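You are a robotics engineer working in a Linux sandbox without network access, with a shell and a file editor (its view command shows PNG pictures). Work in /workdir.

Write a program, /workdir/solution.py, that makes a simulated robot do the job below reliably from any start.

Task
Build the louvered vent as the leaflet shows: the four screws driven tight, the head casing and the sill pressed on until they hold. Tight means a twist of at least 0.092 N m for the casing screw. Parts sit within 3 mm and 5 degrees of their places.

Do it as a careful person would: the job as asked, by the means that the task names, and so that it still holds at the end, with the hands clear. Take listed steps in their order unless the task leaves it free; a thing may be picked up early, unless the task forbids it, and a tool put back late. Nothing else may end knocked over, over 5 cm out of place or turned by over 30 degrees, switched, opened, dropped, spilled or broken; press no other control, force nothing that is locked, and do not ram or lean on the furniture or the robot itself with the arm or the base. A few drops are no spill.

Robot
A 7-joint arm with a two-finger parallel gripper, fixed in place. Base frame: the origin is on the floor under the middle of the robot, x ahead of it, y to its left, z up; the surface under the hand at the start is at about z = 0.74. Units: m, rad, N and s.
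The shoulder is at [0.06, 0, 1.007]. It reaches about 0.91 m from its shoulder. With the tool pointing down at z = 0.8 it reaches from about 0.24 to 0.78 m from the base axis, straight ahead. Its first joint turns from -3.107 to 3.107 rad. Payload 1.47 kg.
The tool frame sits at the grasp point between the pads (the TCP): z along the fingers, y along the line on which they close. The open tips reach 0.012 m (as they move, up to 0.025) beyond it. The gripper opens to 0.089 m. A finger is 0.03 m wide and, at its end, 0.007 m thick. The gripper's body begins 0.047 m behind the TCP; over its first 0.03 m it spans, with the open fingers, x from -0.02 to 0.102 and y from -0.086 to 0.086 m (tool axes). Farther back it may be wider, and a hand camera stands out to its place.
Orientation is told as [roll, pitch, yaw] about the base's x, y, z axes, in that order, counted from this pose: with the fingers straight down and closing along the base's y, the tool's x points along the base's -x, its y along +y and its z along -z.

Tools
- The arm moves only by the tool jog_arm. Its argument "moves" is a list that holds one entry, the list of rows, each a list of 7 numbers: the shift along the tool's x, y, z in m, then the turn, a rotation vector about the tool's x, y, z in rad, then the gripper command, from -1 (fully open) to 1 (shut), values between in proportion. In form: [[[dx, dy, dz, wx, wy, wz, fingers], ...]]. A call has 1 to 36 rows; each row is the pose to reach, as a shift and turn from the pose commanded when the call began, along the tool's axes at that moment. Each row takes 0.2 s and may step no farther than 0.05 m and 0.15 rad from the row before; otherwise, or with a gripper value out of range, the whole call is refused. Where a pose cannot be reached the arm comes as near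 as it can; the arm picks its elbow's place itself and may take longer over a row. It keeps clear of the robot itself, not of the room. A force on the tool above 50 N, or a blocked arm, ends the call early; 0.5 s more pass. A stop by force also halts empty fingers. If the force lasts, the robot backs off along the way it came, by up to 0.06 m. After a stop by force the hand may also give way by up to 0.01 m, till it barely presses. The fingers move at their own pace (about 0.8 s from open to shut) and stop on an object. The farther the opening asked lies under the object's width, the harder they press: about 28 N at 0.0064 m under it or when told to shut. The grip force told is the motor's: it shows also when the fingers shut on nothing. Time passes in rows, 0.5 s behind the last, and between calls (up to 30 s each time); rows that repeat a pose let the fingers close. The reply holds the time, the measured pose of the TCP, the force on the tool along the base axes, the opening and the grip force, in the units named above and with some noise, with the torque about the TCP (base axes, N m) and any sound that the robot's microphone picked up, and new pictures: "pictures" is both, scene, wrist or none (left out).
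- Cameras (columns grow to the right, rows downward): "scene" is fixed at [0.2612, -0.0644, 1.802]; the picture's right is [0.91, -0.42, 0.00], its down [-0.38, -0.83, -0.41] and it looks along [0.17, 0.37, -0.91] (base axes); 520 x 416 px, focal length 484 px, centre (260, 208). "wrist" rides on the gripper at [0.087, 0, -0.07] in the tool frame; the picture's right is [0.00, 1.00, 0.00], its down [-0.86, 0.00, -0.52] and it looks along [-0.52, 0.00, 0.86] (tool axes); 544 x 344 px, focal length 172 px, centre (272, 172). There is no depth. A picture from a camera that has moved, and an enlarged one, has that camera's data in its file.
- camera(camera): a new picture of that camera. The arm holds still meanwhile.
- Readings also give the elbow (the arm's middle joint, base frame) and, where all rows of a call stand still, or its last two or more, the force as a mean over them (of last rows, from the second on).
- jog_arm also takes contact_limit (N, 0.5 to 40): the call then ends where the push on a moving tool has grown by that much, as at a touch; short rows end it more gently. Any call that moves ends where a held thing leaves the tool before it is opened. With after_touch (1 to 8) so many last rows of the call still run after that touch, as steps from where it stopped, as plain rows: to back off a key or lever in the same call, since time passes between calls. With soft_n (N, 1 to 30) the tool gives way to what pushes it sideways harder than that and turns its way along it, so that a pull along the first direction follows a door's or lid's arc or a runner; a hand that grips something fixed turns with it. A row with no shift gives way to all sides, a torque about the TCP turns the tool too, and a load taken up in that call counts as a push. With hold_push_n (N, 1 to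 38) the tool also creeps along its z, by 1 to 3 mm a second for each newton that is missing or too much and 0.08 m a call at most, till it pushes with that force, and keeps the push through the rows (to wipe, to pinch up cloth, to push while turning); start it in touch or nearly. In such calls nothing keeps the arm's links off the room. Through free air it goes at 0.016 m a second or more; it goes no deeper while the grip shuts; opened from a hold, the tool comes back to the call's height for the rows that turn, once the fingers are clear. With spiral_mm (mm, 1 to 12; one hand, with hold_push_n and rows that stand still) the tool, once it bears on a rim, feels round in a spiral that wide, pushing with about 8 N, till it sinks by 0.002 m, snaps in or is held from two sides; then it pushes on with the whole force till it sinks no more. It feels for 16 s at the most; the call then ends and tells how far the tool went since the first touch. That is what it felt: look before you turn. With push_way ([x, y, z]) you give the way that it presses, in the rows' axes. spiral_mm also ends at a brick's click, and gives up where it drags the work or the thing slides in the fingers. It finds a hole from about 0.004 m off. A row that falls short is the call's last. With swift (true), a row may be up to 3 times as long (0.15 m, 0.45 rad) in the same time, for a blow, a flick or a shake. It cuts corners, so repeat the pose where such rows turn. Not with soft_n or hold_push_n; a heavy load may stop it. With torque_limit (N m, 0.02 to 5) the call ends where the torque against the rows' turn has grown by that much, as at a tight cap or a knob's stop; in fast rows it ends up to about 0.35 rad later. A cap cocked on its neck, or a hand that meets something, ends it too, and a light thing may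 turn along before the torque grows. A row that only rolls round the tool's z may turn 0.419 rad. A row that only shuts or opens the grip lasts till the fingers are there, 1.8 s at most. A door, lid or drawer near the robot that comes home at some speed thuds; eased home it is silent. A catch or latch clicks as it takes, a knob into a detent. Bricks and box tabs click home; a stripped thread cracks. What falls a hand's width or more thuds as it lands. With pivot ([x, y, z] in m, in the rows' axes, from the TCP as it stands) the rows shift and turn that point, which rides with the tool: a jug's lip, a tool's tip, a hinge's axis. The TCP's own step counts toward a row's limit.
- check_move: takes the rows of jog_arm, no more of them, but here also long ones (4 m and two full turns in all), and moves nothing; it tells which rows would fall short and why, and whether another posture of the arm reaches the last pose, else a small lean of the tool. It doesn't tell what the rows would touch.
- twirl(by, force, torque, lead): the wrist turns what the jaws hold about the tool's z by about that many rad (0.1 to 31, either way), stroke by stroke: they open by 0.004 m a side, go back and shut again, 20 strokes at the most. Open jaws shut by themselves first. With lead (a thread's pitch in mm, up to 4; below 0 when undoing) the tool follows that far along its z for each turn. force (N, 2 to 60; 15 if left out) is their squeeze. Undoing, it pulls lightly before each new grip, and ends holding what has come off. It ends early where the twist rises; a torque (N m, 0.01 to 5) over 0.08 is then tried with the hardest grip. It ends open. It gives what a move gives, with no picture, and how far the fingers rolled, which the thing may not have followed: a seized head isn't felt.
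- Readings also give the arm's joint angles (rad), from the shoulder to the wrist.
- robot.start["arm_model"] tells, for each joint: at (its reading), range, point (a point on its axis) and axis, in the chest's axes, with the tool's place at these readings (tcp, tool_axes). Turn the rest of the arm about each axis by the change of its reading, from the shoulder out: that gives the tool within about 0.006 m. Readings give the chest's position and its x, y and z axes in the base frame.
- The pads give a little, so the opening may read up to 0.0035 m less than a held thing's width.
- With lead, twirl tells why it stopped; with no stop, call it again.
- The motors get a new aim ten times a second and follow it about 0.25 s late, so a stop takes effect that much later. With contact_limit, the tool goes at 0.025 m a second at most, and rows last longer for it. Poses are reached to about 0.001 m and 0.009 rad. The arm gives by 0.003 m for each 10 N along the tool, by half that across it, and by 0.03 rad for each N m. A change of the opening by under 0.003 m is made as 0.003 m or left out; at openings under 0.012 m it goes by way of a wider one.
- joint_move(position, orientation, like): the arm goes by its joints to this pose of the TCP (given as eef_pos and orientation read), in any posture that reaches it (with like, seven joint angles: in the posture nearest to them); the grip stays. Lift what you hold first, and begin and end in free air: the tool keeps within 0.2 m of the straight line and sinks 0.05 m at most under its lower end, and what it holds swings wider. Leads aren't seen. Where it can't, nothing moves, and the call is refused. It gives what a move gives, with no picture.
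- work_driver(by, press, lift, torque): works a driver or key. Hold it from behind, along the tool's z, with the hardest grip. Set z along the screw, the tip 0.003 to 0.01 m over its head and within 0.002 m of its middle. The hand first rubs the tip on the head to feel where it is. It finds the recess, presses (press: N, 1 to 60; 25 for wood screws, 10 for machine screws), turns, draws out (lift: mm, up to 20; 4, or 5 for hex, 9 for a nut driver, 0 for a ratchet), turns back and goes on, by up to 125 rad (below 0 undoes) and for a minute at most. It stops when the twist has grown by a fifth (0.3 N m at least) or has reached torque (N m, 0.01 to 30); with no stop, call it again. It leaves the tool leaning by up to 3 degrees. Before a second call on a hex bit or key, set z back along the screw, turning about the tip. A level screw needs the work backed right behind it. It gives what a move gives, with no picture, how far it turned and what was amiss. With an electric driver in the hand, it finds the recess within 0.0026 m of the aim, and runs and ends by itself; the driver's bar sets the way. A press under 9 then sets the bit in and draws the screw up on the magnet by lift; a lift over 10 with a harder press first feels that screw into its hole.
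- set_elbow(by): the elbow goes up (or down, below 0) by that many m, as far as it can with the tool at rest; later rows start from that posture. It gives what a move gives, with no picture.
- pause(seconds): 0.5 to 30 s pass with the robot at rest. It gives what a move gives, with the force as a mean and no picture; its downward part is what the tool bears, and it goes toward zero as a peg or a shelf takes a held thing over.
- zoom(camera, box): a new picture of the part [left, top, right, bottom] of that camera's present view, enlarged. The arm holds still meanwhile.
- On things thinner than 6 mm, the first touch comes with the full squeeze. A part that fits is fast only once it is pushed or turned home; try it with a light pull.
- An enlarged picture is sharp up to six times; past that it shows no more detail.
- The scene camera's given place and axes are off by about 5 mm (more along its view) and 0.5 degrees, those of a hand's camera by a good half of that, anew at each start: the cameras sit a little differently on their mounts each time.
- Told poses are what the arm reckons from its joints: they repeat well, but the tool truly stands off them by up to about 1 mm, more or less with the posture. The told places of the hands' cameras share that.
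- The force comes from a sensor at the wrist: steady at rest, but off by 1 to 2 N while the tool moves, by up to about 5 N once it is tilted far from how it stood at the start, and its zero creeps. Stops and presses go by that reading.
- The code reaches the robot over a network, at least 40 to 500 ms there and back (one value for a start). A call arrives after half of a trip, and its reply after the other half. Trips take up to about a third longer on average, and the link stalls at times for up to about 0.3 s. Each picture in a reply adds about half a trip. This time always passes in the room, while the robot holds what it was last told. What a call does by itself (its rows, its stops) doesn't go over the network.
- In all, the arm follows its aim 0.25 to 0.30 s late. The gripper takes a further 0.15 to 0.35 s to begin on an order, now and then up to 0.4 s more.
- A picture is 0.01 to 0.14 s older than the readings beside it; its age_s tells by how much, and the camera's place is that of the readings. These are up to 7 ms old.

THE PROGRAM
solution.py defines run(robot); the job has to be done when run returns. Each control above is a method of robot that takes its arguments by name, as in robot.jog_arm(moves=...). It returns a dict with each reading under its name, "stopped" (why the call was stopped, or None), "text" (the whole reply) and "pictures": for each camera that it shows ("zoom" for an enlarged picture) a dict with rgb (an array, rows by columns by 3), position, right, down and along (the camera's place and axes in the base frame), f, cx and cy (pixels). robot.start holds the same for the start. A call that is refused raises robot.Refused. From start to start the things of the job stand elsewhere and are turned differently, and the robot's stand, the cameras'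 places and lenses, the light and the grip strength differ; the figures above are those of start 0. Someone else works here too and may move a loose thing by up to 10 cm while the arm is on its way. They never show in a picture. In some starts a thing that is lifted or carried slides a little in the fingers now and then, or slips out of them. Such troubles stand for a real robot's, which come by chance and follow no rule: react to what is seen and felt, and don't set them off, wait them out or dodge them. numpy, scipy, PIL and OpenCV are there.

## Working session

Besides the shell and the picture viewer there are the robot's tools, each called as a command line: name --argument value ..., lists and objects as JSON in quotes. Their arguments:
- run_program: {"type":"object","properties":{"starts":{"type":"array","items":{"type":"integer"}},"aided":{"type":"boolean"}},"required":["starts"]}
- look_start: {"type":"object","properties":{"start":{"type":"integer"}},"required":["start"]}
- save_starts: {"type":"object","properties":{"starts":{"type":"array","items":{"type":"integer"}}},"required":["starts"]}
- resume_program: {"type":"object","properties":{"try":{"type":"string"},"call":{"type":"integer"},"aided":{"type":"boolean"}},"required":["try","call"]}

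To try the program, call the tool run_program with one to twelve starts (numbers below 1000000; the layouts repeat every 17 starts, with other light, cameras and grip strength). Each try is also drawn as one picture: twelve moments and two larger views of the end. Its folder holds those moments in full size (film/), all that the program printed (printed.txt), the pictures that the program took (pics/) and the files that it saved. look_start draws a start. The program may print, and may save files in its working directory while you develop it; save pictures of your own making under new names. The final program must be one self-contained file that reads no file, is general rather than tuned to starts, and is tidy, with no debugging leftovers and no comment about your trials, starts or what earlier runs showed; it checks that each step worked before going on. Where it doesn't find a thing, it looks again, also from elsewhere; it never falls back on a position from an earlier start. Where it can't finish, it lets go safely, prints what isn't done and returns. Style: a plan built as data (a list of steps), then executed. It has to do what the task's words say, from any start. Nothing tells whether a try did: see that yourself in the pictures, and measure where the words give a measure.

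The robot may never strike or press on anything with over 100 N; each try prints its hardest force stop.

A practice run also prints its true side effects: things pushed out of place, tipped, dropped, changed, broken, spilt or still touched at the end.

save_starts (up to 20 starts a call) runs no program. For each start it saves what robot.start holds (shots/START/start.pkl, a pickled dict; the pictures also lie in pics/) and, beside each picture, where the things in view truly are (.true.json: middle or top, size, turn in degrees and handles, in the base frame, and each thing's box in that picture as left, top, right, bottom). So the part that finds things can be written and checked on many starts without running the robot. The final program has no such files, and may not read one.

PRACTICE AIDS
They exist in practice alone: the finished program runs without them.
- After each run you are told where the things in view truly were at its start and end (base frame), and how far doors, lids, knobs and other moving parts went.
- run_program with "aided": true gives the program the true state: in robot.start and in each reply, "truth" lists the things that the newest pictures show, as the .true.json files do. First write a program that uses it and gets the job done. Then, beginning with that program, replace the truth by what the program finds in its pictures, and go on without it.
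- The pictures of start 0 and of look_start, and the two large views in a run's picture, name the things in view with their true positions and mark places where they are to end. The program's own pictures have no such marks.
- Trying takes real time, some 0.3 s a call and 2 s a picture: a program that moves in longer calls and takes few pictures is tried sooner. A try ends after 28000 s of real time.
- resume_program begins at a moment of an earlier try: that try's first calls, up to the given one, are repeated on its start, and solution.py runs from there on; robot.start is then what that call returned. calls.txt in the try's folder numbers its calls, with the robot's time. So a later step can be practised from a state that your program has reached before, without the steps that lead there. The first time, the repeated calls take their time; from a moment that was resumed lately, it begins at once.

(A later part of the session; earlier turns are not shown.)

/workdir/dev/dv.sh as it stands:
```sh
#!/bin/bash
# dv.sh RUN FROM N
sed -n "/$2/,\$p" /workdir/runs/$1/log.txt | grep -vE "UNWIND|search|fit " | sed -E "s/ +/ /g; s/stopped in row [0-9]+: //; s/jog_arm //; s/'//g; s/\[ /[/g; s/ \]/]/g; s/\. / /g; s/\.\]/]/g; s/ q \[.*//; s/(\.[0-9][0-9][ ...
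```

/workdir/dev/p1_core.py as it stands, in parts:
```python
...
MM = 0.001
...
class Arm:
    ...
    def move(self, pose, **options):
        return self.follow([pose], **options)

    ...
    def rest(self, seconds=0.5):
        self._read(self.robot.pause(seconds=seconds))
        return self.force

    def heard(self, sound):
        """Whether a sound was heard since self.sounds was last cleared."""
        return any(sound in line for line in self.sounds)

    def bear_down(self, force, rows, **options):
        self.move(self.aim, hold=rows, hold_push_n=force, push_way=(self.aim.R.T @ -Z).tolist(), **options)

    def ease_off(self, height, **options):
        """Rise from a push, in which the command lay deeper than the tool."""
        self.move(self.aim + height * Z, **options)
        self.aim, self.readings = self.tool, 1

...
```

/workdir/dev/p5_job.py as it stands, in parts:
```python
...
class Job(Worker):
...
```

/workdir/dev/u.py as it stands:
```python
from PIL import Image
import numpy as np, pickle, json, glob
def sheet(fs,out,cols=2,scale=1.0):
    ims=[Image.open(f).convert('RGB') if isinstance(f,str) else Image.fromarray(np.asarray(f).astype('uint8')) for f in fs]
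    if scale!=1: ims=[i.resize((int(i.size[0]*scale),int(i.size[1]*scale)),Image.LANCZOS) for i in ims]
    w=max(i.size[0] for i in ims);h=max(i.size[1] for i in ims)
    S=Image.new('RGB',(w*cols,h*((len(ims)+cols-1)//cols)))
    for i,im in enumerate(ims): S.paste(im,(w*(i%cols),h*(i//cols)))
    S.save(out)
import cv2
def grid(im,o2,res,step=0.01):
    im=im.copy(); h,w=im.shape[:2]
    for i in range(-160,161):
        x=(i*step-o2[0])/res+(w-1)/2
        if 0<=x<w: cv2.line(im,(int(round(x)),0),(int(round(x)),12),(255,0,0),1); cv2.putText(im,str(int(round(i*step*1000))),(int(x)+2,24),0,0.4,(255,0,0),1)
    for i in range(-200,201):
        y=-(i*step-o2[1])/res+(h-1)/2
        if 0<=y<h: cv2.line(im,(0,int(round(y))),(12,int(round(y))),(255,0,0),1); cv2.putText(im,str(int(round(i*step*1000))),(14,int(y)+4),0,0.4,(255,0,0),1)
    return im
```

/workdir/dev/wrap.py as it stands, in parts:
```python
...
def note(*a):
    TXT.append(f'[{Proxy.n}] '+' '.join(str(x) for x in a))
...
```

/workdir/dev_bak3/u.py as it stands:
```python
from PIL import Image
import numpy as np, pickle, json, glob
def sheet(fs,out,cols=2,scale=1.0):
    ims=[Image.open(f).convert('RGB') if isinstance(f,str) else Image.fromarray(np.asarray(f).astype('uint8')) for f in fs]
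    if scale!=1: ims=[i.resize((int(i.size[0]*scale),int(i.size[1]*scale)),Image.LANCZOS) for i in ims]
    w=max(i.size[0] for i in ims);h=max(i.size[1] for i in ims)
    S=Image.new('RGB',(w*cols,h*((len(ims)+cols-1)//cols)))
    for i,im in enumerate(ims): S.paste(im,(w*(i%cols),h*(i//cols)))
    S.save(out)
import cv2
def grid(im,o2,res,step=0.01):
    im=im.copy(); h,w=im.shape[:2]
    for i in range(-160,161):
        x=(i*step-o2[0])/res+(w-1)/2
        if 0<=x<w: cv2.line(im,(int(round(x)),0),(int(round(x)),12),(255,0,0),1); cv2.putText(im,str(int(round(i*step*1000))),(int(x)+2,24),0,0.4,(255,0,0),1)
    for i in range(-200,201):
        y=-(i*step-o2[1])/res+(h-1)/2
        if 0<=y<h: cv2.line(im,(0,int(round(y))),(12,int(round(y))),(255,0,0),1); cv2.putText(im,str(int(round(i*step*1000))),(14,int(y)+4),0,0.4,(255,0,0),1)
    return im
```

View /workdir/pics/a.png

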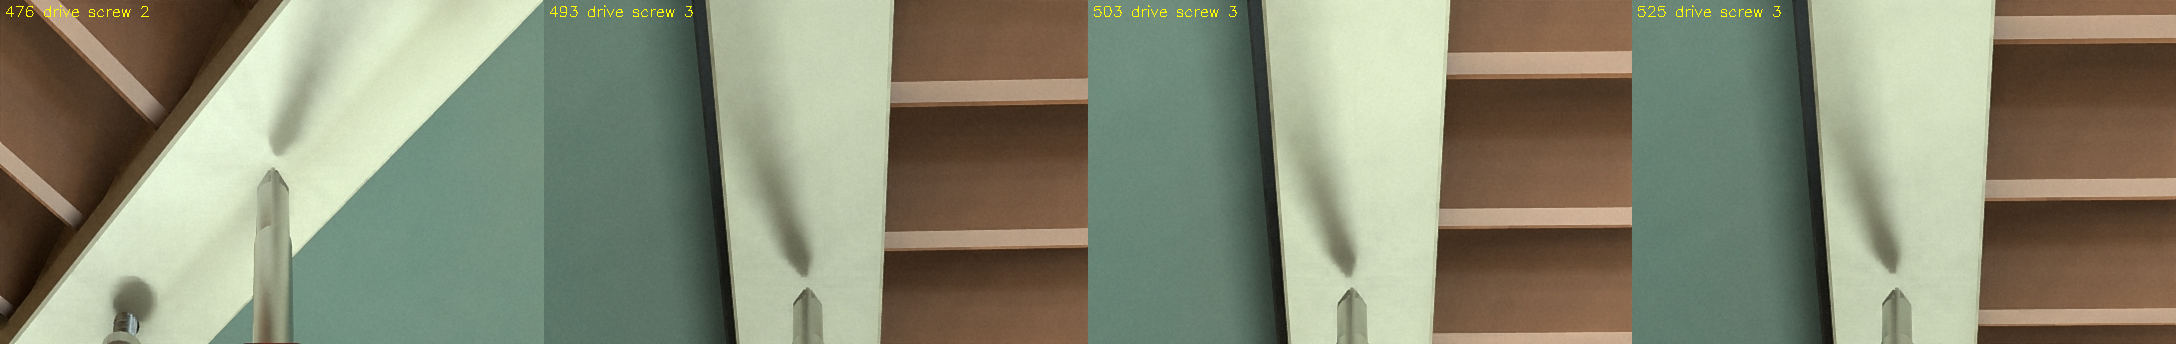

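```bash
cd /workdir/dev; for s in 36 37 38 43; do echo "#### $s"; sed -n '/== drive screw 1/,$p' /workdir/runs/061_start$s/log.txt | grep -E "==|click|FOLLOW|BIT|PRINT" | sed -E "s/ +/ /g; s/q \[.*off//; s/np.float64//g; s/\| orient.*\| force/ force/; s/finger_gap.*//; s/(\.[0-9][0-9][0-9][0-9])[0-9]+/\1/g" | cut -c1-190 | head -22; done
```

```text
#### 36
[479] == drive screw 1 t 888.1
[494] BIT 0.6110 [-2.2 1.2 -0. ] [ 4.7 0.9 139.7] [ True]
[502] jog_arm {'hold_push_n': 10} stop: ['heard: click'] F [-0.2, -2.3, 8.0] M [-0.18, 0.04, 0.44] gap 0.042 z 0.9429
[505] == drive screw 2 t 940.2
[510] BIT 0.5642 [ 0.8 1. -0. ] [ 4.7 0.9 139.6] [ True]
[518] jog_arm {'hold_push_n': 10} stop: ['heard: click'] F [-1.5, -2.8, 6.4] M [-0.31, 0.21, 0.51] gap 0.042 z 0.9428
[528] == drive screw 3 t 975.2
[529] jog_arm {} stop: ['heard: click'] F [-0.1, -0.4, -2.3] M [0.12, 0.06, 0.06] gap 0.0423 z 0.9874
[533] BIT 0.2766 [-5.2 0.1 0. ] [ 4.7 0.9 140.8] [ True]
[537] PRINT drive screw 3: the screw is not tight
[543] BIT 0.2759 [-4.4 1. 0. ] [ 4.7 0.9 140.8] [ True]
[559] PRINT drive screw 3: the screw is not tight
[565] BIT 0.3122 [-6.8 0.2 -0. ] [ 4.7 0.9 140.9] [ True]
[611] PRINT drive screw 3: the screw is not tight
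[617] BIT 0.5080 [-24. -1.9 0. ] [ 4.7 0.9 140.7] [ True]
[673] PRINT drive screw 3: the screw is not tight
[679] BIT 0.2826 [-5.4 4.4 0. ] [ 4.6 0.9 157.9] [ True]
[686] jog_arm {'hold_push_n': 10} stop: ['heard: click'] F [-2.6, -8.7, 7.5] M [-1.04, 0.31, 0.43] gap 0.0428 z 0.9622
[694] jog_arm {} stop: ['heard: click'] F [-0.7, -3.8, -9.9] M [-0.16, -0.09, 0.6] gap 0.042 z 0.9882
[694] == drive screw 4 t 1249.4
[699] BIT 0.0749 [-5.2 3.6 0. ] [ 4.6 0.9 155.1] [ True]
[703] PRINT drive screw 4: the screw is not tight
#### 37
[444] == drive screw 1 t 860.7
[459] BIT 0.4473 [-0.2 1. -0. ] [ -0. 1. 195.9] [ True]
[466] jog_arm {'hold_push_n': 10} stop: ['heard: click'] F [-1.8, -2.1, 6.4] M [-0.11, 0.26, 0.34] gap 0.042 z 0.9991
[471] == drive screw 2 t 912.6
[476] BIT 0.3832 [-0. 1. 0.] [ -0. 1. 195.7] [ True]
[483] jog_arm {'hold_push_n': 10} stop: ['heard: click'] F [-2.5, -1.8, 7.2] M [-0.04, 0.46, 0.36] gap 0.042 z 0.9991
[486] jog_arm {} stop: ['heard: click'] F [-2.0, -0.6, 4.1] M [0.1, 0.38, 0.17] gap 0.042 z 0.999
[492] jog_arm {} stop: ['heard: click'] F [-1.2, -1.2, 4.0] M [0.03, 0.2, 0.41] gap 0.042 z 0.9991
[493] FOLLOW fell short  ((0.0107), (0.0142)) t: 946.8 | eef_pos: [0.6608, 0.3009, 1.0214]  force: [-3.3, -0.5, -10.0] | moment: [0.14, 0.43, 0.12] | 
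[493] == drive screw 3 t 946.8
[498] BIT 0.2891 [-2.6 1. 0. ] [ -0. 1. 195.7] [ True]
[509] PRINT drive screw 3: the screw is not tight
[515] BIT 0.4391 [ 6.6 0.5 -0. ] [ -0. 1. 194.8] [ True]
[537] PRINT drive screw 3: the screw is not tight
[543] BIT 0.4517 [ 9.4 0.2 -0. ] [ -0. 1. 194.7] [False]
[585] jog_arm {'hold_push_n': 10} stop: ['heard: click'] F [-2.5, -0.9, 7.0] M [0.13, 0.47, 0.32] gap 0.042 z 0.9984
[589] == drive screw 4 t 1123.0
[594] BIT 0.3912 [ 1.8 0.2 -0. ] [ -0. 1. 194.9] [ True]
[601] jog_arm {'hold_push_n': 10} stop: ['heard: click'] F [-2.0, -0.9, 6.7] M [0.12, 0.32, 0.32] gap 0.042 z 0.9984
[604] == put the driver back t 1150.5
[609] == set the sill on t 1163.1
[631] == press the sill t 1203.9
#### 38
[480] == drive screw 1 t 1117.5
[494] BIT 0.7890 [ 1. 1.4 -0. ] [ -0.8 0.8 196.1] [ True]
[501] jog_arm {'hold_push_n': 10} stop: ['heard: click'] F [-3.5, -2.1, 6.9] M [-0.24, 0.1, 0.66] gap 0.042 z 0.9977
[504] == drive screw 2 t 1176.3
[509] BIT 0.7279 [1.4 0.6 0. ] [ -0.8 0.8 196. ] [ True]
[516] jog_arm {'hold_push_n': 10} stop: ['heard: click'] F [-4.1, -1.3, 7.8] M [-0.28, 0.26, 0.6] gap 0.042 z 0.9978
[519] == drive screw 3 t 1207.8
[524] BIT 0.7850 [ 0.6 0.4 -0. ] [ -0.8 0.8 196.1] [ True]
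[531] jog_arm {'hold_push_n': 10} stop: ['heard: click'] F [-3.5, -1.8, 7.0] M [-0.28, 0.09, 0.6] gap 0.042 z 0.9979
[534] == drive screw 4 t 1239.5
[539] BIT 0.3367 [-5.5 -3.5 0. ] [ -0.8 0.8 194.3] [ True]
[543] PRINT drive screw 4: the screw is not tight
[549] BIT 0.2278 [ 6.1 -3. 0. ] [ -0.8 0.8 194.5] [ True]
[565] PRINT drive screw 4: the screw is not tight
[571] BIT 0.2672 [-10.5 -3.7 0. ] [ -0.8 0.8 194.4] [ True]
[622] PRINT drive screw 4: the screw is not tight
[628] BIT 0.8301 [ 9.6 -0.3 -0. ] [ -0.8 0.8 199.7] [ True]
[635] jog_arm {'hold_push_n': 10} stop: ['heard: click'] F [-3.0, -2.2, 7.3] M [-0.42, 0.07, 0.6] gap 0.042 z 1.0016
[645] jog_arm {} stop: ['heard: click'] F [-3.4, 2.0, -10.8] M [0.11, -0.16, 0.67] gap 0.042 z 1.0291
[645] == put the driver back t 1456.0
[647] FOLLOW stopped in row 1: the held thing left the tool; the commanded pose is now the measured one  ((0.0026), (0.0261)) t: 1460.9 | eef_pos: [0.6782, 0.1764, 1.0372]  force: [-2.0, 0.1
[647] PRINT put the driver back: the driver slipped out of the fingers
#### 43
[466] == drive screw 1 t 824.9
[480] BIT 0.8556 [ 0.8 -1. 0. ] [ -0.7 0.8 196.1] [ True]
[487] jog_arm {'hold_push_n': 10} stop: ['heard: click'] F [-1.0, 1.6, 7.2] M [-0.15, 0.22, 0.56] gap 0.042 z 0.9994
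[491] == drive screw 2 t 871.6
[496] BIT 0.6594 [0.4 0.8 0. ] [ -0.7 0.8 195.9] [ True]
[503] jog_arm {'hold_push_n': 10} stop: ['heard: click'] F [-2.1, 1.7, 8.1] M [-0.04, 0.38, 0.42] gap 0.042 z 0.9993
[513] FOLLOW fell short  ((0.0097), (0.0232)) t: 901.5 | eef_pos: [0.6268, -0.2554, 1.0226]  force: [-1.7, 3.2, -9.7] | moment: [0.19, 0.3, 0.2] | 
[513] == drive screw 3 t 901.5
[518] BIT 0.2234 [-6.7 5.4 0. ] [ -0.7 0.8 200. ] [ True]
[522] PRINT drive screw 3: the screw is not tight
[528] BIT 0.2183 [-6.8 5.1 -0. ] [ -0.7 0.8 199.9] [ True]
[544] PRINT drive screw 3: the screw is not tight
[550] BIT 0.2697 [-9.7 3.6 0. ] [ -0.7 0.8 199.9] [ True]
[596] PRINT drive screw 3: the screw is not tight
[602] BIT 0.7448 [-23.8 1.7 0. ] [ -0.7 0.8 200. ] [ True]
[609] jog_arm {'hold_push_n': 10} stop: ['heard: click'] F [-1.4, 1.5, 6.5] M [-0.13, 0.35, 0.44] gap 0.042 z 1.0043
[612] == drive screw 4 t 1055.9
[617] BIT 0.7004 [0. 0. 0.] [ -0.7 0.8 201.1] [ True]
[624] jog_arm {'hold_push_n': 10} stop: ['heard: click'] F [-1.1, 1.4, 6.9] M [-0.19, 0.3, 0.42] gap 0.042 z 1.0043
[627] == put the driver back t 1079.8
[632] == set the sill on t 1091.4
[651] == press the sill t 1124.0
```

```bash
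cd /workdir; grep -l work_driver runs/*/calls.txt 2>/dev/null | head; grep -l work_driver dev/*.py dev_bak*/*.py; ls runs | sed 's/_.*//' | uniq | wc -l; cd dev; for r in /workdir/runs/05[0-9]_* /workdir/runs/06*; do [ -f $r/log.txt ] && sed -n '/== drive screw 1/,/== put the driver/p' $r/log.txt | grep -E "click|==" | awk -v R=$(basename $r) '/hold_push_n.*click/{match($0,/^\[[0-9]+\]/); c=substr($0,2,RLENGTH-2); match($0,/F \[.*\] M \[[^]]*\]/); f=substr($0,RSTART,RLENGTH)} /==/{ if(c!=""){match($0,/^\[[0-9]+\]/); e=substr($0,2,RLENGTH-2); print R, e-c, f; c=""}}'; done | sort -k2 -n | awk '{print}' | tail -60
```

```text
60
061_start45 3 F [-0.8, -0.7, 7.0] M [-0.2, 0.16, 0.5]
061_start45 3 F [-0.8, -0.8, 6.4] M [-0.02, 0.23, 0.48]
061_start45 3 F [-2.0, -1.9, 6.6] M [-0.23, 0.35, 0.6]
061_start46 3 F [-0.3, 0.4, 6.4] M [-0.39, 0.57, 0.16]
061_start46 3 F [-0.3, 1.4, 6.5] M [-0.27, 0.52, 0.15]
061_start46 3 F [0.6, 0.1, 7.3] M [-0.49, 0.41, 0.14]
061_start49 3 F [-0.9, -0.3, 6.7] M [0.1, 0.11, 0.45]
053_start8 4 F [-1.8, 0.0, 5.5] M [0.01, 0.14, 0.52]
053_start8 4 F [-2.5, 0.2, 7.0] M [0.13, 0.38, 0.46]
053_start9 4 F [-2.2, -1.5, 7.5] M [0.27, 0.33, 0.54]
055_start4 4 F [-2.4, -3.3, 6.7] M [-0.11, 0.24, 0.78]
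056_start15 4 F [-1.3, 0.9, 7.2] M [0.32, 0.07, 0.38]
056_start16 4 F [-1.4, -1.2, 8.0] M [-0.48, 0.1, 0.47]
058_start18 4 F [-1.6, -2.6, 7.5] M [-0.28, 0.1, 0.46]
058_start24 4 F [-0.3, -1.7, 7.8] M [-0.28, 0.21, 0.53]
058_start24 4 F [-1.9, -1.7, 6.9] M [-0.24, 0.45, 0.58]
058_start27 4 F [-0.2, -0.6, 6.5] M [-0.06, -0.01, 0.54]
058_start27 4 F [-1.0, -1.5, 7.0] M [-0.21, 0.19, 0.48]
058_start30 4 F [0.0, -0.4, 6.1] M [-0.06, 0.15, 0.59]
058_start30 4 F [0.2, -1.2, 6.8] M [0.1, 0.17, 0.4]
061_start34 4 F [-1.6, -0.8, 6.8] M [-0.13, 0.28, 0.35]
061_start37 4 F [-2.5, -0.9, 7.0] M [0.13, 0.47, 0.32]
061_start39 4 F [1.0, -1.9, 6.4] M [-0.08, 0.5, 0.53]
061_start39 4 F [1.6, -2.1, 6.3] M [-0.19, 0.16, 0.53]
061_start40 4 F [-0.8, -1.4, 6.7] M [-0.21, 0.21, 0.52]
061_start42 4 F [-1.9, -1.4, 8.1] M [0.0, 0.14, 0.45]
061_start43 4 F [-1.0, 1.6, 7.2] M [-0.15, 0.22, 0.56]
061_start46 4 F [2.0, 1.3, 5.8] M [-0.24, 0.15, 0.17]
061_start49 4 F [-0.3, -0.9, 5.8] M [-0.05, 0.08, 0.51]
061_start49 4 F [-1.3, -0.2, 6.8] M [0.11, 0.2, 0.44]
053_start5 5 F [0.5, -0.1, 5.9] M [-0.36, 0.3, 0.61]
053_start9 5 F [-1.4, -1.4, 7.0] M [0.16, 0.22, 0.42]
056_start10 5 F [0.3, -0.9, 6.3] M [-0.18, 0.26, 0.63]
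056_start12 5 F [-2.1, 0.4, 6.7] M [-0.24, 0.1, 0.4]
056_start16 5 F [-2.6, -1.1, 7.2] M [-0.5, 0.3, 0.48]
056_start2 5 F [-0.1, -1.3, 8.0] M [-0.21, 0.08, 0.56]
056_start2 5 F [0.7, -1.3, 7.4] M [-0.21, -0.12, 0.46]
058_start24 5 F [-0.5, -0.2, 6.3] M [0.0, 0.21, 0.49]
058_start24 5 F [-0.8, -1.0, 6.1] M [-0.19, 0.28, 0.51]
058_start27 5 F [-0.8, -1.0, 6.5] M [-0.06, 0.18, 0.46]
058_start30 5 F [0.2, -2.0, 7.1] M [-0.16, 0.21, 0.42]
061_start34 5 F [-1.1, -1.3, 7.0] M [-0.13, 0.16, 0.56]
061_start34 5 F [-2.1, -1.0, 7.5] M [-0.06, 0.3, 0.46]
061_start37 5 F [-1.8, -2.1, 6.4] M [-0.11, 0.26, 0.34]
061_start40 5 F [-0.4, -1.3, 7.4] M [-0.17, 0.18, 0.53]
061_start42 5 F [-1.0, -0.9, 6.8] M [0.02, 0.22, 0.68]
061_start42 6 F [-1.4, -1.2, 6.3] M [-0.08, 0.15, 0.62]
061_start45 6 F [-1.8, -0.4, 6.6] M [0.02, 0.26, 0.47]
053_start5 7 F [0.8, -0.5, 6.5] M [-0.46, 0.19, 0.58]
056_start2 7 F [-0.6, -1.1, 7.4] M [-0.19, 0.15, 0.51]
053_start5 8 F [0.6, -0.1, 9.1] M [-0.48, 0.26, 0.61]
061_start36 8 F [-2.6, -8.7, 7.5] M [-1.04, 0.31, 0.43]
053_start8 9 F [1.0, -1.4, 5.8] M [-0.15, 0.3, 0.6]
055_start4 10 F [-0.8, -3.4, 6.9] M [-0.25, 0.01, 0.74]
056_start16 10 F [-1.3, 0.1, 7.1] M [-0.34, 0.13, 0.39]
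061_start36 10 F [-1.5, -2.8, 6.4] M [-0.31, 0.21, 0.51]
061_start37 10 F [-2.5, -1.8, 7.2] M [-0.04, 0.46, 0.36]
061_start38 10 F [-3.0, -2.2, 7.3] M [-0.42, 0.07, 0.6]
061_start43 10 F [-2.1, 1.7, 8.1] M [-0.04, 0.38, 0.42]
061_start49 10 F [-1.3, -0.1, 7.5] M [0.12, 0.25, 0.44]
```

```bash
cd /workdir/dev; cat mk.py; cat x_d.py; cat ed.py
```

```text
"""mk.py [final] | [stop=STEP] [from=RUNDIR:STEP]"""
import sys,pickle,glob
src=''.join(open(f).read() for f in sorted(glob.glob('/workdir/dev/p[0-9]_*.py')))
a=dict((x.split('=',1)+[''])[:2] for x in sys.argv[1:])
if 'final' not in a:
    src+=open('/workdir/dev/wrap.py').read()
    res=None
    if 'from' in a:
        d,what,*stp=a['from'].split(':'); d=glob.glob(f'/workdir/runs/{d}*')[0]
        n,state=pickle.load(open(d+'/log.pkl','rb'))[1][what]; res=pickle.dumps(((stp or [what])[0],n,state)); print('resume',d,'call',n)
    src+=f'STOP={a.get("stop")!r}\nRESUME={res!r}\n'
    if 'extra' in a: src+=open(a['extra']).read()
open('/workdir/solution.py','w').write(src); compile(src,'s','exec')
# deliberate drops for practice: DROPS maps a step's name to the share of the way at which to let go
import random
_tv=Worker.travel
def tv(s,goal):
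    f=DROPS.get(STATE['what'])
    if s.part and f is not None:
        del DROPS[STATE['what']]
        way=s._way_to(goal)+[goal]
        if f>1: way+=[goal+(f-1)*0.1*DOWN_GROOVE@s.frame.R.T if s.part is SLAT else goal-(f-1)*0.1*Z]
        if f: s.arm.glide(way[:int(min(f,1)*len(way))+1])
        g=s.arm.gap; s.arm.set_gap(g+0.0045); s.arm.rest(0.7); s.arm.set_gap(0); note('DROPPED',STATE['what'],f,uv(s.arm.tool@s.hold.p)); s.check_hold()
    _tv(s,goal)
Worker.travel=tv
def sub(f,a,b):
    f={'1':'p1_core.py','2':'p2_parts.py','3':'p3_vision.py','4':'p4_room.py','5':'p5_job.py'}.get(str(f),f); f='/workdir/dev/'+f
    s=open(f).read(); assert s.count(a)==1,(f,s.count(a),a); open(f,'w').write(s.replace(a,b))
def between(f,a,b,new):
    f={'1':'p1_core.py','2':'p2_parts.py','3':'p3_vision.py','4':'p4_room.py','5':'p5_job.py'}.get(str(f),f); f='/workdir/dev/'+f
    s=open(f).read(); assert s.count(a)==1,(f,s.count(a),a); i=s.index(a); k=s.index(b,i+1) if b else len(s); open(f,'w').write(s[:i]+new+s[k:])
```

```bash
cd /workdir/dev; cat > x_v.py <<'E'
_rd=Job.run_driver
def rd(s):
    note('unloaded',s.arm.force,s.arm.moment*100)
    STATE['verbose']=True
    try: return _rd(s)
    finally: STATE['verbose']=False
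Job.run_driver=rd
E
python3 mk.py "from=061_start42:drive screw 2" "stop=drive screw 3" extra=x_v.py
```

```text
resume /workdir/runs/061_start42 call 471
```

resume_program --try "061_start42" --call 471

```text
start 42: the program ran to its end; ended at 877 s after 16 calls; force stops 0; side effects: vent drivers power is still touched; picture: runs/062_start42/film.png
truly, at the start (base frame, m): louver slat middle [0.428, 0.45, 0.774], turned 0.0 degrees; louver slat middle [0.456, 0.45, 0.774], turned 0.0 degrees; louver slat middle [0.484, 0.45, 0.774], turned 0.0 degrees; louver slat middle [0.512, 0.45, 0.774], turned 0.0 degrees; louver slat middle [0.54, 0.45, 0.774], turned 0.0 degrees; louver slat middle [0.568, 0.45, 0.774], turned 0.0 degrees; louver slat middle [0.596, 0.45, 0.774], turned 0.0 degrees; louver slat middle [0.624, 0.45, 0.774], turned 0.0 degrees; louver slat middle [0.652, 0.45, 0.774], turned 0.0 degrees; side casing middle [0.366, 0.27, 0.746], turned 92.0 degrees; side casing middle [0.45, 0.17, 0.746], turned -99.0 degrees; head casing middle [0.515, -0.089, 0.755], turned -100.0 degrees; dark sill middle [0.381, -0.256, 0.753], turned 11.0 degrees; casing screw middle [0.461, -0.223, 0.743], turned 162.0 degrees; casing screw middle [0.411, -0.003, 0.743], turned 147.0 degrees
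truly, at the end (base frame, m): louver slat middle [0.605, 0.263, 0.767], turned -90.0 degrees; louver slat middle [0.604, 0.039, 0.767], turned -90.0 degrees; louver slat middle [0.604, 0.067, 0.767], turned -90.0 degrees; louver slat middle [0.605, 0.095, 0.767], turned -90.0 degrees; louver slat middle [0.605, 0.123, 0.767], turned -90.0 degrees; louver slat middle [0.605, 0.235, 0.767], turned -90.0 degrees; side casing middle [0.531, 0.151, 0.796], turned -90.0 degrees; side casing middle [0.679, 0.15, 0.796], turned 90.0 degrees; head casing middle [0.515, -0.089, 0.755], turned -100.0 degrees; dark sill middle [0.381, -0.256, 0.753], turned 11.0 degrees; casing screw middle [0.679, 0.045, 0.793], turned -138.0 degrees; electric cross screwdriver middle [0.678, 0.045, 0.986], turned -134.0 degrees; way bar (green end pushed in: it drives in; red: o middle [0.674, 0.049, 0.935], slid to 0.005 (shut -0.005, open 0.005); electric cross screwdriver shaft middle [0.678, 0.045, 0.882], turned to -3789.7 degrees (shut 0.0, open 360.0); vent frame middle [0.605, 0.15, 0.769], turned -90.0 degrees; vent leaflet middle [0.885, 0.19, 0.873], turned -83.0 degrees
truly, parts that move: way bar (green end pushed in: it drives in; red: o slides from -5 (shut) to 5 (open) mm: 5 at the start, 5 to 5 on the way, 5 at the end; electric cross screwdriver shaft turns from 0 (shut) to 360 (open) degrees: -3789.7 at the start, -3789.7 to -3789.7 on the way, -3789.7 at the end
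[487] Not done: drive screw 3 and the steps after it
```

```bash
cd /workdir/dev; W=150 ./dv.sh 062_start42 "== drive screw 2" 40
```

```text
[471] == drive screw 2 t None
[474] {cl: 3} touch F [-0.5, -0.4, -1.7] M [0.13, -0.08, 0.06] gap 0.042 z 0.9982
[474] feel short 3.6 tcp [60.7 73.2 258.6]
[476] BIT 0.6288 [1.2 0.2 -0] [0.8 0.9 195.6] [True]
[479] {cl: 3} touch F [-1.1, -0.3, -2.5] M [0.12, 0.04, 0.06] gap 0.042 z 1.0103
[479] feel short 8.1 tcp [105.9 71.9 270.7]
[479] drive [0 0 0] 0.0121
[479] unloaded [-1.1 -0.3 -2.5] [12 4 6]
[480] {hp: 8} F [-2.2, -0.7, 4.1] M [0.04, 0.26, 0.06] gap 0.042 z 1.0088
[481] {hp: 10} F [-2.7, -0.9, 5.3] M [0.03, 0.33, 0.07] gap 0.042 z 1.0056
[482] {hp: 10} F [-2.6, -1.0, 5.4] M [0.03, 0.35, 0.07] gap 0.042 z 1.0019
[483] {hp: 10} [heard: click] F [-1.9, -1.9, 6.4] M [-0.06, 0.27, 0.7] gap 0.042 z 0.9991
[484] {} F [-1.0, -1.1, 3.1] M [0.0, 0.1, 0.53] gap 0.042 z 0.9991
[485] {} F [-1.0, -0.6, 3.2] M [0.14, 0.04, 0.15] gap 0.042 z 0.9991
[486] {} F [-1.1, -0.7, 3.5] M [0.06, 0.1, 0.1] gap 0.042 z 0.9991
[487] {} F [-0.3, -0.5, -2.7] M [0.1, -0.02, 0.04] gap 0.042 z 1.0279
[487] == drive screw 3 t 876.7
[487] PRINT Not done: drive screw 3 and the steps after it
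```

```bash
cd /workdir/dev; cat > x_v.py <<'E'
def rd(self):
    note('unloaded',self.arm.force,self.arm.moment*100)
    STATE['verbose']=True
    self.arm.sounds.clear()
    for push in (8, 10, 10, 10, 10, 12, 12, 12):
        self.arm.bear_down(push, 9)
        if self.arm.heard("click"): break
    self.arm.rest(0.5)
    for k in range(12):
        self.arm.move(self.arm.aim + 1 * MM * Z)
    self.arm.ease_off(0.02,step=0.005)
    STATE['verbose']=False
    return True
Job.run_driver=rd
E
python3 mk.py "from=061_start42:drive screw 2" "stop=put the driver back" extra=x_v.py
```

```text
resume /workdir/runs/061_start42 call 471
```

resume_program --try "061_start42" --call 471

```text
start 42: the program ran to its end; ended at 961 s after 79 calls; force stops 0; side effects: vent drivers power is still touched; picture: runs/063_start42/film.png
truly, at the start (base frame, m): louver slat middle [0.428, 0.45, 0.774], turned 0.0 degrees; louver slat middle [0.456, 0.45, 0.774], turned 0.0 degrees; louver slat middle [0.484, 0.45, 0.774], turned 0.0 degrees; louver slat middle [0.512, 0.45, 0.774], turned 0.0 degrees; louver slat middle [0.54, 0.45, 0.774], turned 0.0 degrees; louver slat middle [0.568, 0.45, 0.774], turned 0.0 degrees; louver slat middle [0.596, 0.45, 0.774], turned 0.0 degrees; louver slat middle [0.624, 0.45, 0.774], turned 0.0 degrees; louver slat middle [0.652, 0.45, 0.774], turned 0.0 degrees; side casing middle [0.366, 0.27, 0.746], turned 92.0 degrees; side casing middle [0.45, 0.17, 0.746], turned -99.0 degrees; head casing middle [0.515, -0.089, 0.755], turned -100.0 degrees; dark sill middle [0.381, -0.256, 0.753], turned 11.0 degrees; casing screw middle [0.461, -0.223, 0.743], turned 162.0 degrees; casing screw middle [0.411,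 -0.003, 0.743], turned 147.0 degrees
truly, at the end (base frame, m): louver slat middle [0.605, 0.038, 0.767], turned -90.0 degrees; louver slat middle [0.605, 0.066, 0.767], turned -90.0 degrees; louver slat middle [0.606, 0.094, 0.767], turned -90.0 degrees; louver slat middle [0.606, 0.122, 0.767], turned -90.0 degrees; side casing middle [0.532, 0.15, 0.796], turned -90.0 degrees; side casing middle [0.68, 0.149, 0.796], turned 90.0 degrees; head casing middle [0.515, -0.089, 0.755], turned -100.0 degrees; dark sill middle [0.381, -0.256, 0.753], turned 11.0 degrees; casing screw middle [0.679, 0.045, 0.793], turned -139.0 degrees; casing screw middle [0.531, 0.045, 0.793], turned -45.0 degrees; electric cross screwdriver middle [0.532, 0.046, 0.985], turned 179.0 degrees; way bar (green end pushed in: it drives in; red: o middle [0.532, 0.051, 0.934], slid to 0.005 (shut -0.005, open 0.005); electric cross screwdriver shaft middle [0.531, 0.045, 0.881], turned to -7611.7 degrees (shut 0.0, open 360.0); vent frame middle [0.605, 0.15, 0.769], turned -90.0 degrees; cross screwdriver middle [0.723, -0.238, 0.841], turned -117.0 degrees; tool block middle [0.743, -0.202, 0.775], turned -117.0 degrees
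truly, parts that move: way bar (green end pushed in: it drives in; red: o slides from -5 (shut) to 5 (open) mm: 5 at the start, 5 to 5 on the way, 5 at the end; electric cross screwdriver shaft turns from 0 (shut) to 360 (open) degrees: -7611.7 at the start, -7611.7 to -7611.7 on the way, -7611.7 at the end
[550] Not done: put the driver back and the steps after it
```

```bash
cd /workdir/dev; W=150 ./dv.sh 063_start42 "== drive screw 2" 90 | grep -v "feel\|cl: 3"
```

```text
[471] == drive screw 2 t None
[476] BIT 0.6519 [2 -0.4 0] [0.8 0.9 195.6] [True]
[479] drive [0 0 0] 0.0142
[479] unloaded [-0.4 -0.6 -1.5] [8 -9 5]
[480] {hp: 8} F [-2.2, -0.2, 3.9] M [0.12, 0.31, 0.05] gap 0.042 z 1.0087
[481] {hp: 10} F [-2.3, -0.1, 5.2] M [0.17, 0.29, 0.07] gap 0.042 z 1.0055
[482] {hp: 10} F [-2.4, -0.5, 5.2] M [0.13, 0.33, 0.07] gap 0.042 z 1.002
[483] {hp: 10} [heard: click] F [-1.8, -1.3, 6.3] M [0.02, 0.29, 0.72] gap 0.042 z 0.9991
[484] pause {seconds: 0.5} F [-1.9, -0.9, 6.3] M [0.0, 0.21, 0.5] gap 0.042 z 0.9991
[485] {} F [-1.9, -1.0, 6.2] M [0.01, 0.21, 0.46] gap 0.042 z 0.9991
[486] {} F [-1.3, -0.7, 4.9] M [0.01, 0.12, 0.44] gap 0.042 z 0.999
[487] {} F [0.6, -0.8, 2.2] M [0.05, 0.04, 0.43] gap 0.042 z 0.999
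[488] {} F [-0.6, -0.3, 3.1] M [0.09, -0.02, 0.44] gap 0.042 z 0.999
[489] {} F [-0.5, -0.5, 1.5] M [0.08, -0.06, 0.43] gap 0.042 z 0.999
[490] {} F [0.0, 0.7, -6.6] M [0.17, -0.14, 0.58] gap 0.042 z 0.9989
[491] {} F [-1.2, 0.6, -8.9] M [0.24, -0.05, 0.49] gap 0.042 z 0.9996
[492] {} F [-1.4, 0.5, -8.5] M [0.18, 0.03, 0.44] gap 0.042 z 1.001
[493] {} F [-1.2, 0.1, -8.3] M [0.18, 0.02, 0.45] gap 0.042 z 1.0024
[494] {} F [-1.6, 0.7, -8.6] M [0.04, 0.03, 0.4] gap 0.042 z 1.0033
[495] {} F [-1.2, 0.3, -8.3] M [0.21, 0.09, 0.42] gap 0.042 z 1.0036
[496] {} F [-1.8, 1.0, -8.5] M [0.26, 0.15, 0.41] gap 0.042 z 1.0045
[497] {} F [-0.6, -0.3, -2.5] M [0.09, -0.04, 0.05] gap 0.042 z 1.0252
[497] == drive screw 3 t 887.0
[502] BIT 0.7024 [0.8 0.4 -0] [0.8 0.9 195.8] [True]
[505] drive [0 0 0] 0.0115
[505] unloaded [-0.7 0.1 -1.8] [20 -5 5]
[506] {hp: 8} F [-1.2, -0.3, 3.8] M [0.12, 0.05, 0.07] gap 0.042 z 1.0087
[507] {hp: 10} F [-1.4, -0.3, 5.7] M [0.09, 0.11, 0.06] gap 0.042 z 1.0054
[508] {hp: 10} F [-1.5, -0.4, 6.2] M [0.07, 0.14, 0.06] gap 0.042 z 1.0018
[509] {hp: 10} [heard: click] F [-0.5, -0.5, 6.1] M [0.08, 0.11, 0.62] gap 0.042 z 0.9988
[510] pause {seconds: 0.5} F [-1.1, -0.4, 6.0] M [0.04, 0.08, 0.5] gap 0.042 z 0.9988
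[511] {} F [-1.3, -0.7, 4.9] M [0.03, 0.07, 0.46] gap 0.042 z 0.9988
[512] {} F [-0.7, -0.2, 3.5] M [0.06, 0.03, 0.43] gap 0.042 z 0.9988
[513] {} F [-0.6, -0.4, 2.8] M [0.07, -0.02, 0.43] gap 0.042 z 0.9988
[514] {} F [0.0, 0.3, 0.8] M [0.13, -0.13, 0.43] gap 0.042 z 0.999
[515] {} F [-0.5, -0.3, -1.0] M [0.03, -0.12, 0.6] gap 0.042 z 0.9991
[516] {} F [-0.5, -0.1, -4.9] M [0.09, -0.07, 0.61] gap 0.042 z 0.9989
[517] {} F [-0.2, 0.1, -8.1] M [0.13, -0.02, 0.5] gap 0.042 z 0.9991
[518] {} F [-0.3, -0.3, -8.4] M [0.15, 0.0, 0.5] gap 0.042 z 1.0011
[519] {} F [0.1, -0.5, -8.3] M [0.08, -0.1, 0.45] gap 0.042 z 1.0014
[520] {} F [0.5, -0.6, -8.3] M [0.15, -0.15, 0.43] gap 0.042 z 1.0027
[521] {} F [0.4, -1.0, -8.5] M [0.09, -0.14, 0.43] gap 0.042 z 1.0039
[522] {} F [-0.1, -0.4, -7.9] M [0.02, -0.11, 0.42] gap 0.042 z 1.0048
[523] {} F [-0.7, -0.4, -3.0] M [0.06, -0.09, 0.06] gap 0.042 z 1.0264
[523] == drive screw 4 t 922.5
[528] BIT 0.7079 [0.2 -0.6 0] [0.8 0.9 195.6] [True]
[531] drive [0 0 0] 0.0119
[531] unloaded [-0.2 -0.4 -2.2] [7 -10 4]
[532] {hp: 8} F [-1.4, -1.2, 5.4] M [-0.07, 0.13, 0.05] gap 0.042 z 1.0086
[533] {hp: 10} F [-1.4, -1.3, 4.8] M [-0.09, 0.17, 0.04] gap 0.042 z 1.0057
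[534] {hp: 10} F [-1.6, -1.2, 5.2] M [-0.05, 0.15, 0.06] gap 0.042 z 1.0024
[535] {hp: 10} F [-1.2, -1.4, 5.2] M [-0.1, 0.15, 0.18] gap 0.042 z 0.999
[536] {hp: 10} [heard: click] F [-1.5, -1.4, 6.8] M [-0.07, 0.18, 0.47] gap 0.042 z 0.9989
[537] pause {seconds: 0.5} F [-1.5, -1.4, 6.8] M [-0.08, 0.16, 0.43] gap 0.042 z 0.9989
[538] {} F [-1.7, -1.5, 5.0] M [-0.1, 0.14, 0.43] gap 0.042 z 0.9989
[539] {} F [-1.9, -1.5, 4.4] M [-0.1, 0.03, 0.44] gap 0.042 z 0.9988
[540] {} F [-0.9, -1.4, 2.9] M [-0.09, 0.0, 0.44] gap 0.042 z 0.9988
[541] {} F [-0.7, -1.2, 1.1] M [-0.06, -0.04, 0.44] gap 0.042 z 0.9988
[542] {} F [-0.6, -0.9, -1.6] M [-0.02, -0.07, 0.43] gap 0.042 z 0.9988
[543] {} F [-0.4, -0.1, -5.2] M [0.11, -0.09, 0.48] gap 0.042 z 0.9989
[544] {} F [0.1, 0.2, -8.2] M [0.17, -0.07, 0.44] gap 0.042 z 0.9992
[545] {} F [0.6, 0.0, -8.8] M [0.16, -0.14, 0.42] gap 0.042 z 1.0006
[546] {} F [0.4, 0.1, -8.5] M [0.21, -0.09, 0.4] gap 0.042 z 1.0014
[547] {} F [0.8, 0.6, -9.1] M [0.19, -0.13, 0.39] gap 0.042 z 1.0032
[548] {} F [0.6, 0.0, -8.6] M [0.19, -0.16, 0.39] gap 0.042 z 1.0035
[549] {} F [-0.3, -0.4, -2.7] M [0.09, -0.05, 0.03] gap 0.042 z 1.0061
[550] {} F [-0.4, -0.5, -2.8] M [0.1, -0.08, 0.04] gap 0.042 z 1.0265
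[550] == put the driver back t 960.8
[550] PRINT Not done: put the driver back and the steps after it
```

```bash
cd /workdir/dev; S=0.7 python3 lg.py 4 061_start38 524 539 571 628 061_start37 476 498 515 543 061_start36 510 533 617 679; sed -n '/^class Eye/,$p' p3_vision.py | head -60; grep -n "def shows" -A10 p3_vision.py
```

```text
class Eye:
    """The camera on the hand."""

    def __init__(self, arm):
        self.arm = arm
        picture = arm.robot.start["pictures"]["wrist"]
        self.mount = arm.tool.inv() @ camera_of(picture)
        self.f, self.centre = picture["f"], np.array([picture["cx"], picture["cy"]])
        self.size = np.array(picture["rgb"].shape[1::-1])
        self.correction, self.table = Pose(), None

    def _view(self, picture):
        hand = [self.arm.tool @ corners for corners in hand_blocks(self.arm.gap)]
        return View(picture, self.correction, self.table, hand)

    def whole(self):
        picture = self.arm.robot.camera(camera="wrist")["pictures"]["wrist"]
        if self.table is None:
            self.table = table_tone(picture["rgb"][:self.size[1] // 2])
        return self._view(picture)

    def look(self, points, margin=0.01):
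        """A picture of some points and a margin round them, as large as it can be."""
        local = (self.arm.tool @ self.mount @ self.correction).local(np.atleast_2d(points))
        depth = np.maximum(local[:, 2:], 0.02)
        pixels, rim = self.centre + self.f * local[:, :2] / depth, self.f * margin / depth
        low, high = np.clip((pixels - rim).min(0), 0, self.size), np.clip((pixels + rim).max(0), 0, self.size)
        half = self.size / 2 * np.clip(((high - low) / self.size).max(), 1 / 6, 0.999)
        middle = np.clip((low + high) / 2, half, self.size - half)
        box = [float(edge) for edge in (*(middle - half), *(middle + half))]
        return self._view(self.arm.robot.zoom(camera="wrist", box=box)["pictures"]["zoom"])

    def aimed(self, target, yaw, slant, distance):
        """The tool's pose for seeing a target, clear of the fingers; the sight slants toward the yaw."""
        sight = np.sin(slant) * heading(yaw) - np.cos(slant) * Z
        axes = axes_from(sight, np.cross(heading(yaw), Z)) @ turn(-8 * DEG * X)
        return Pose(target - distance * sight, axes) @ self.mount.inv()

    @staticmethod
    def locate(sightings, frame):
        """The frame's pose on the table from (view, hole, pixel) sightings, and the worst miss."""
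        def misses(values):
            pose = nudge(frame, np.r_[values[:2], 0, 0, 0, values[2]])
            return np.concatenate([(view.project(pose @ hole) - pixel) * view.pixel_size(frame @ hole) / MM
                                   for view, hole, pixel in sightings])

        answer = least_squares(misses, np.zeros(3), x_scale=0.005)
        return nudge(frame, np.r_[answer.x[:2], 0, 0, 0, answer.x[2]]), np.abs(answer.fun).max() * MM

    def calibrate(self, sightings, frame):
        """Find the camera's true mounting and the frame's pose from (view, hole, pixel) sightings."""
        play = np.array([4 * MM] * 3 + [0.006] * 3)

        def unpack(values):
            shift = np.r_[values[6:9], 0, 0, values[9]]
            return nudge(Pose(), values[:6]), nudge(frame, shift)

        def misses(values):
            correction, pose = unpack(values)
            return np.concatenate([(view.project(pose @ hole, view.told @ correction) - pixel)
49:    def shows(self, points):
50-        """Which of the points lie in the picture, and not behind the hand or a known thing."""
51-        points = np.atleast_2d(points)
52-        pixels = self.project(points)[None]
53-        before = self.camera.local(points)[:, 2] < self.sample(self.depth, pixels)[0] + 3 * MM
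54-        return before & (self.sample(self.open, pixels)[0] > 0.9)
55-
56-    def pixel_size(self, points):
57-        return self.camera.local(points)[..., 2] / self.f
58-
59-    def ray(self, pixel):
```

View /workdir/pics/a.png

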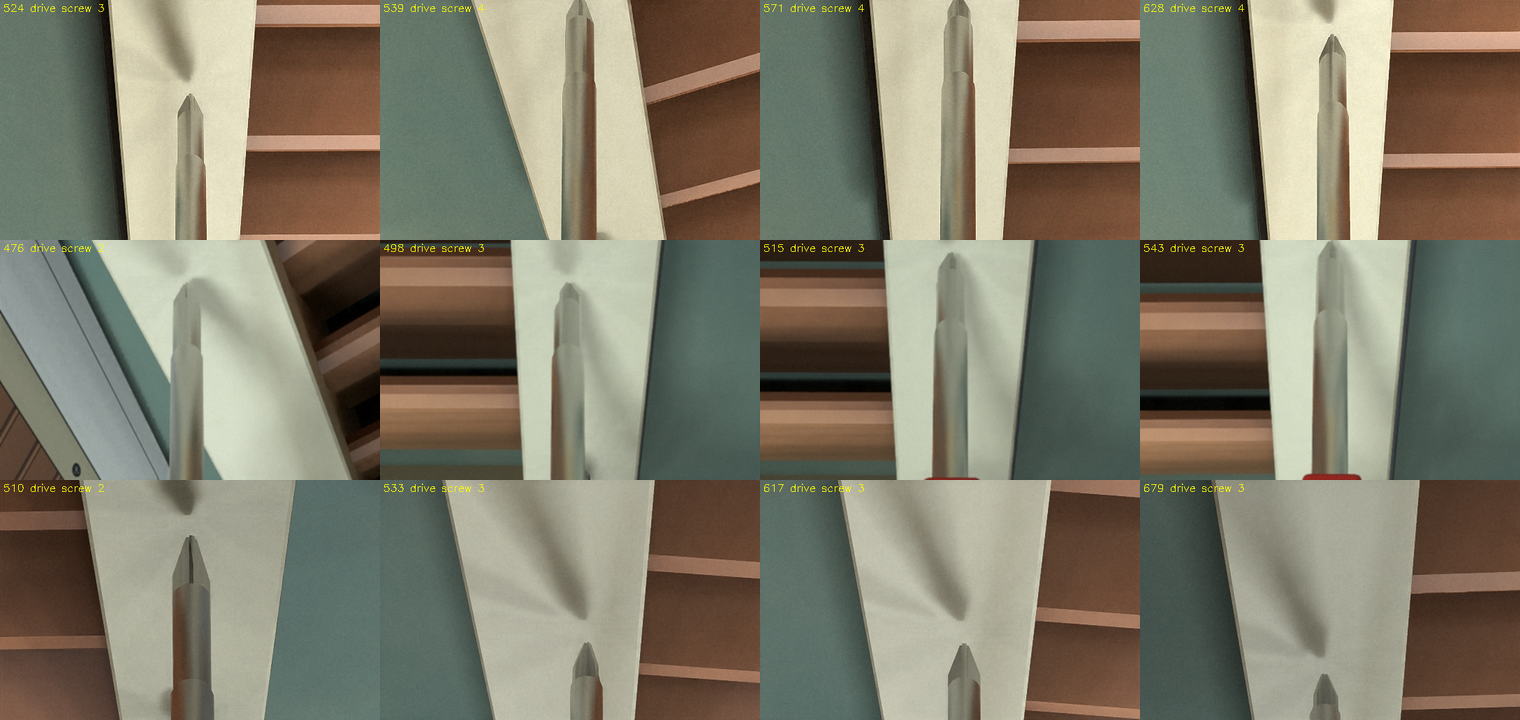

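```bash
cd /workdir/dev; cat lg.py | head -70
```

```text
import sys,glob,json,pickle,time; sys.path.insert(0,'/workdir/dev')
from u import *
for f in sorted(glob.glob('/workdir/dev/p[0-9]_*.py')): exec(open(f).read())
np.set_printoptions(precision=1,suppress=True,linewidth=200)
PARTS={v.name:v for v in list(globals().values()) if isinstance(v,Part)}
class Run:
    def __init__(s,name):
        s.d=sorted(glob.glob(f'/workdir/runs/{name}*'),key=len)[0]; s.log,s.saved=pickle.load(open(s.d+'/log.pkl','rb'))
        fs=sorted([f for f in glob.glob(s.d+'/pics/*.png') if not f.split('/')[-1].startswith('000')],key=lambda f:int(f.split('/')[-1].split('_')[0]))
        vs=[e for e in s.log if e['kind']=='view']; s.file=dict(zip([e['n'] for e in vs],fs[len(fs)-len(vs):])); s.views={e['n']:e for e in vs}
    def view(s,n):
        e=s.views[n]; f=s.file[n]; P=json.load(open(f[:-3]+'json')); P['rgb']=np.array(Image.open(f).convert('RGB'))
        return View(P,Pose(*e['told']).inv()@Pose(*e['cam']),e['table'],e['hand'])
    def of(s,kind,**k): return [e for e in s.log if e['kind']==kind and all(e.get(a)==b for a,b in k.items())]
    def truth(s,n,name): return [t for t in s.views[n]['truth'] or [] if name in t['name']]
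    def pic(s,n):
        v=s.view(n); im=v.rgb.copy()
        for e in s.log:
            if e['n']!=n: continue
            if e['kind']=='fit':
                draw(v,PARTS[e['part']],Pose(*e['out']),im); cv2.putText(im,'%.2f'%e['share'],(4,34),0,0.5,(255,255,0),1)
            if e['kind']=='hole' and e['pixel'] is not None: cv2.drawMarker(im,tuple(np.int32(e['pixel']+0.5)),(255,0,255),0,7)
            if e['kind']=='search':
                for a,p in e['found']:
                    q=np.int32(v.project(Pose(*p)@(e['faces'][0][1]*MM*Z))); cv2.circle(im,tuple(q),9,(255,0,255),1); cv2.putText(im,'%.2f'%a,tuple(q+8),0,0.4,(255,255,0),1)
        cv2.putText(im,f"{n} {s.views[n]['step']}",(4,16),0,0.5,(255,255,0),1)
        return im
def draw(v,part,pose,im=None,col=(255,0,255)):
    im=v.rgb.copy() if im is None else im
    for m,p,n in v._outline(part,pose):
        for q in v.project(pose@p): cv2.circle(im,(int(round(q[0])),int(round(q[1]))),0,col,-1)
    return im
if __name__=='__main__' and len(sys.argv)>2:
    import os
    ims=[]
    for a in sys.argv[2:]:
        if '_' in a: r=Run(a)
        elif '-' in a: lo,hi=map(int,a.split('-')); ims+=[r.pic(n) for n in r.views if lo<=n<=hi]
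        else: ims.append(r.pic(int(a)))
    sheet(ims,'/workdir/pics/a.png',int(sys.argv[1]),float(os.environ.get('S',1)))
def unflat(o):
    if isinstance(o,list): return [unflat(v) for v in o]
    if isinstance(o,tuple):
        if o[0]=='#part': return globals()[o[1]]
        if o[0]=='#robot': return None
        if o[0]=='#dd': return defaultdict(list,{unflat(k):unflat(v) for k,v in o[1]})
        if o[0]=='#dict': return {unflat(k):unflat(v) for k,v in o[1]}
        if o[0]=='#tuple': return tuple(unflat(v) for v in o[1])
        x=object.__new__(globals()[o[1]]); x.__dict__.update({k:unflat(v) for k,v in o[2].items()}); return x
    return o
def state(run,step):
    j=unflat(Run(run).saved[step][1]); j.eye.arm=j.arm; return j
def why(j,pose,gap,skip=()):
    q=j.arm.model.posture(pose)
    if q is None: return 'unreachable'
    pts,rad=j._spheres(pose,q,gap); names=[n for n in j.room.things if not n.startswith(tuple(skip))]
    c={n:j.room.clearance(pts,rad,[m for m in j.room.things if not n.startswith(m)]) for n in names}
    n=min(c,key=c.get); return f'ease {j.arm.model.ease(q):.2f} {n} {c[n]*1000:.0f} q {q}'
```

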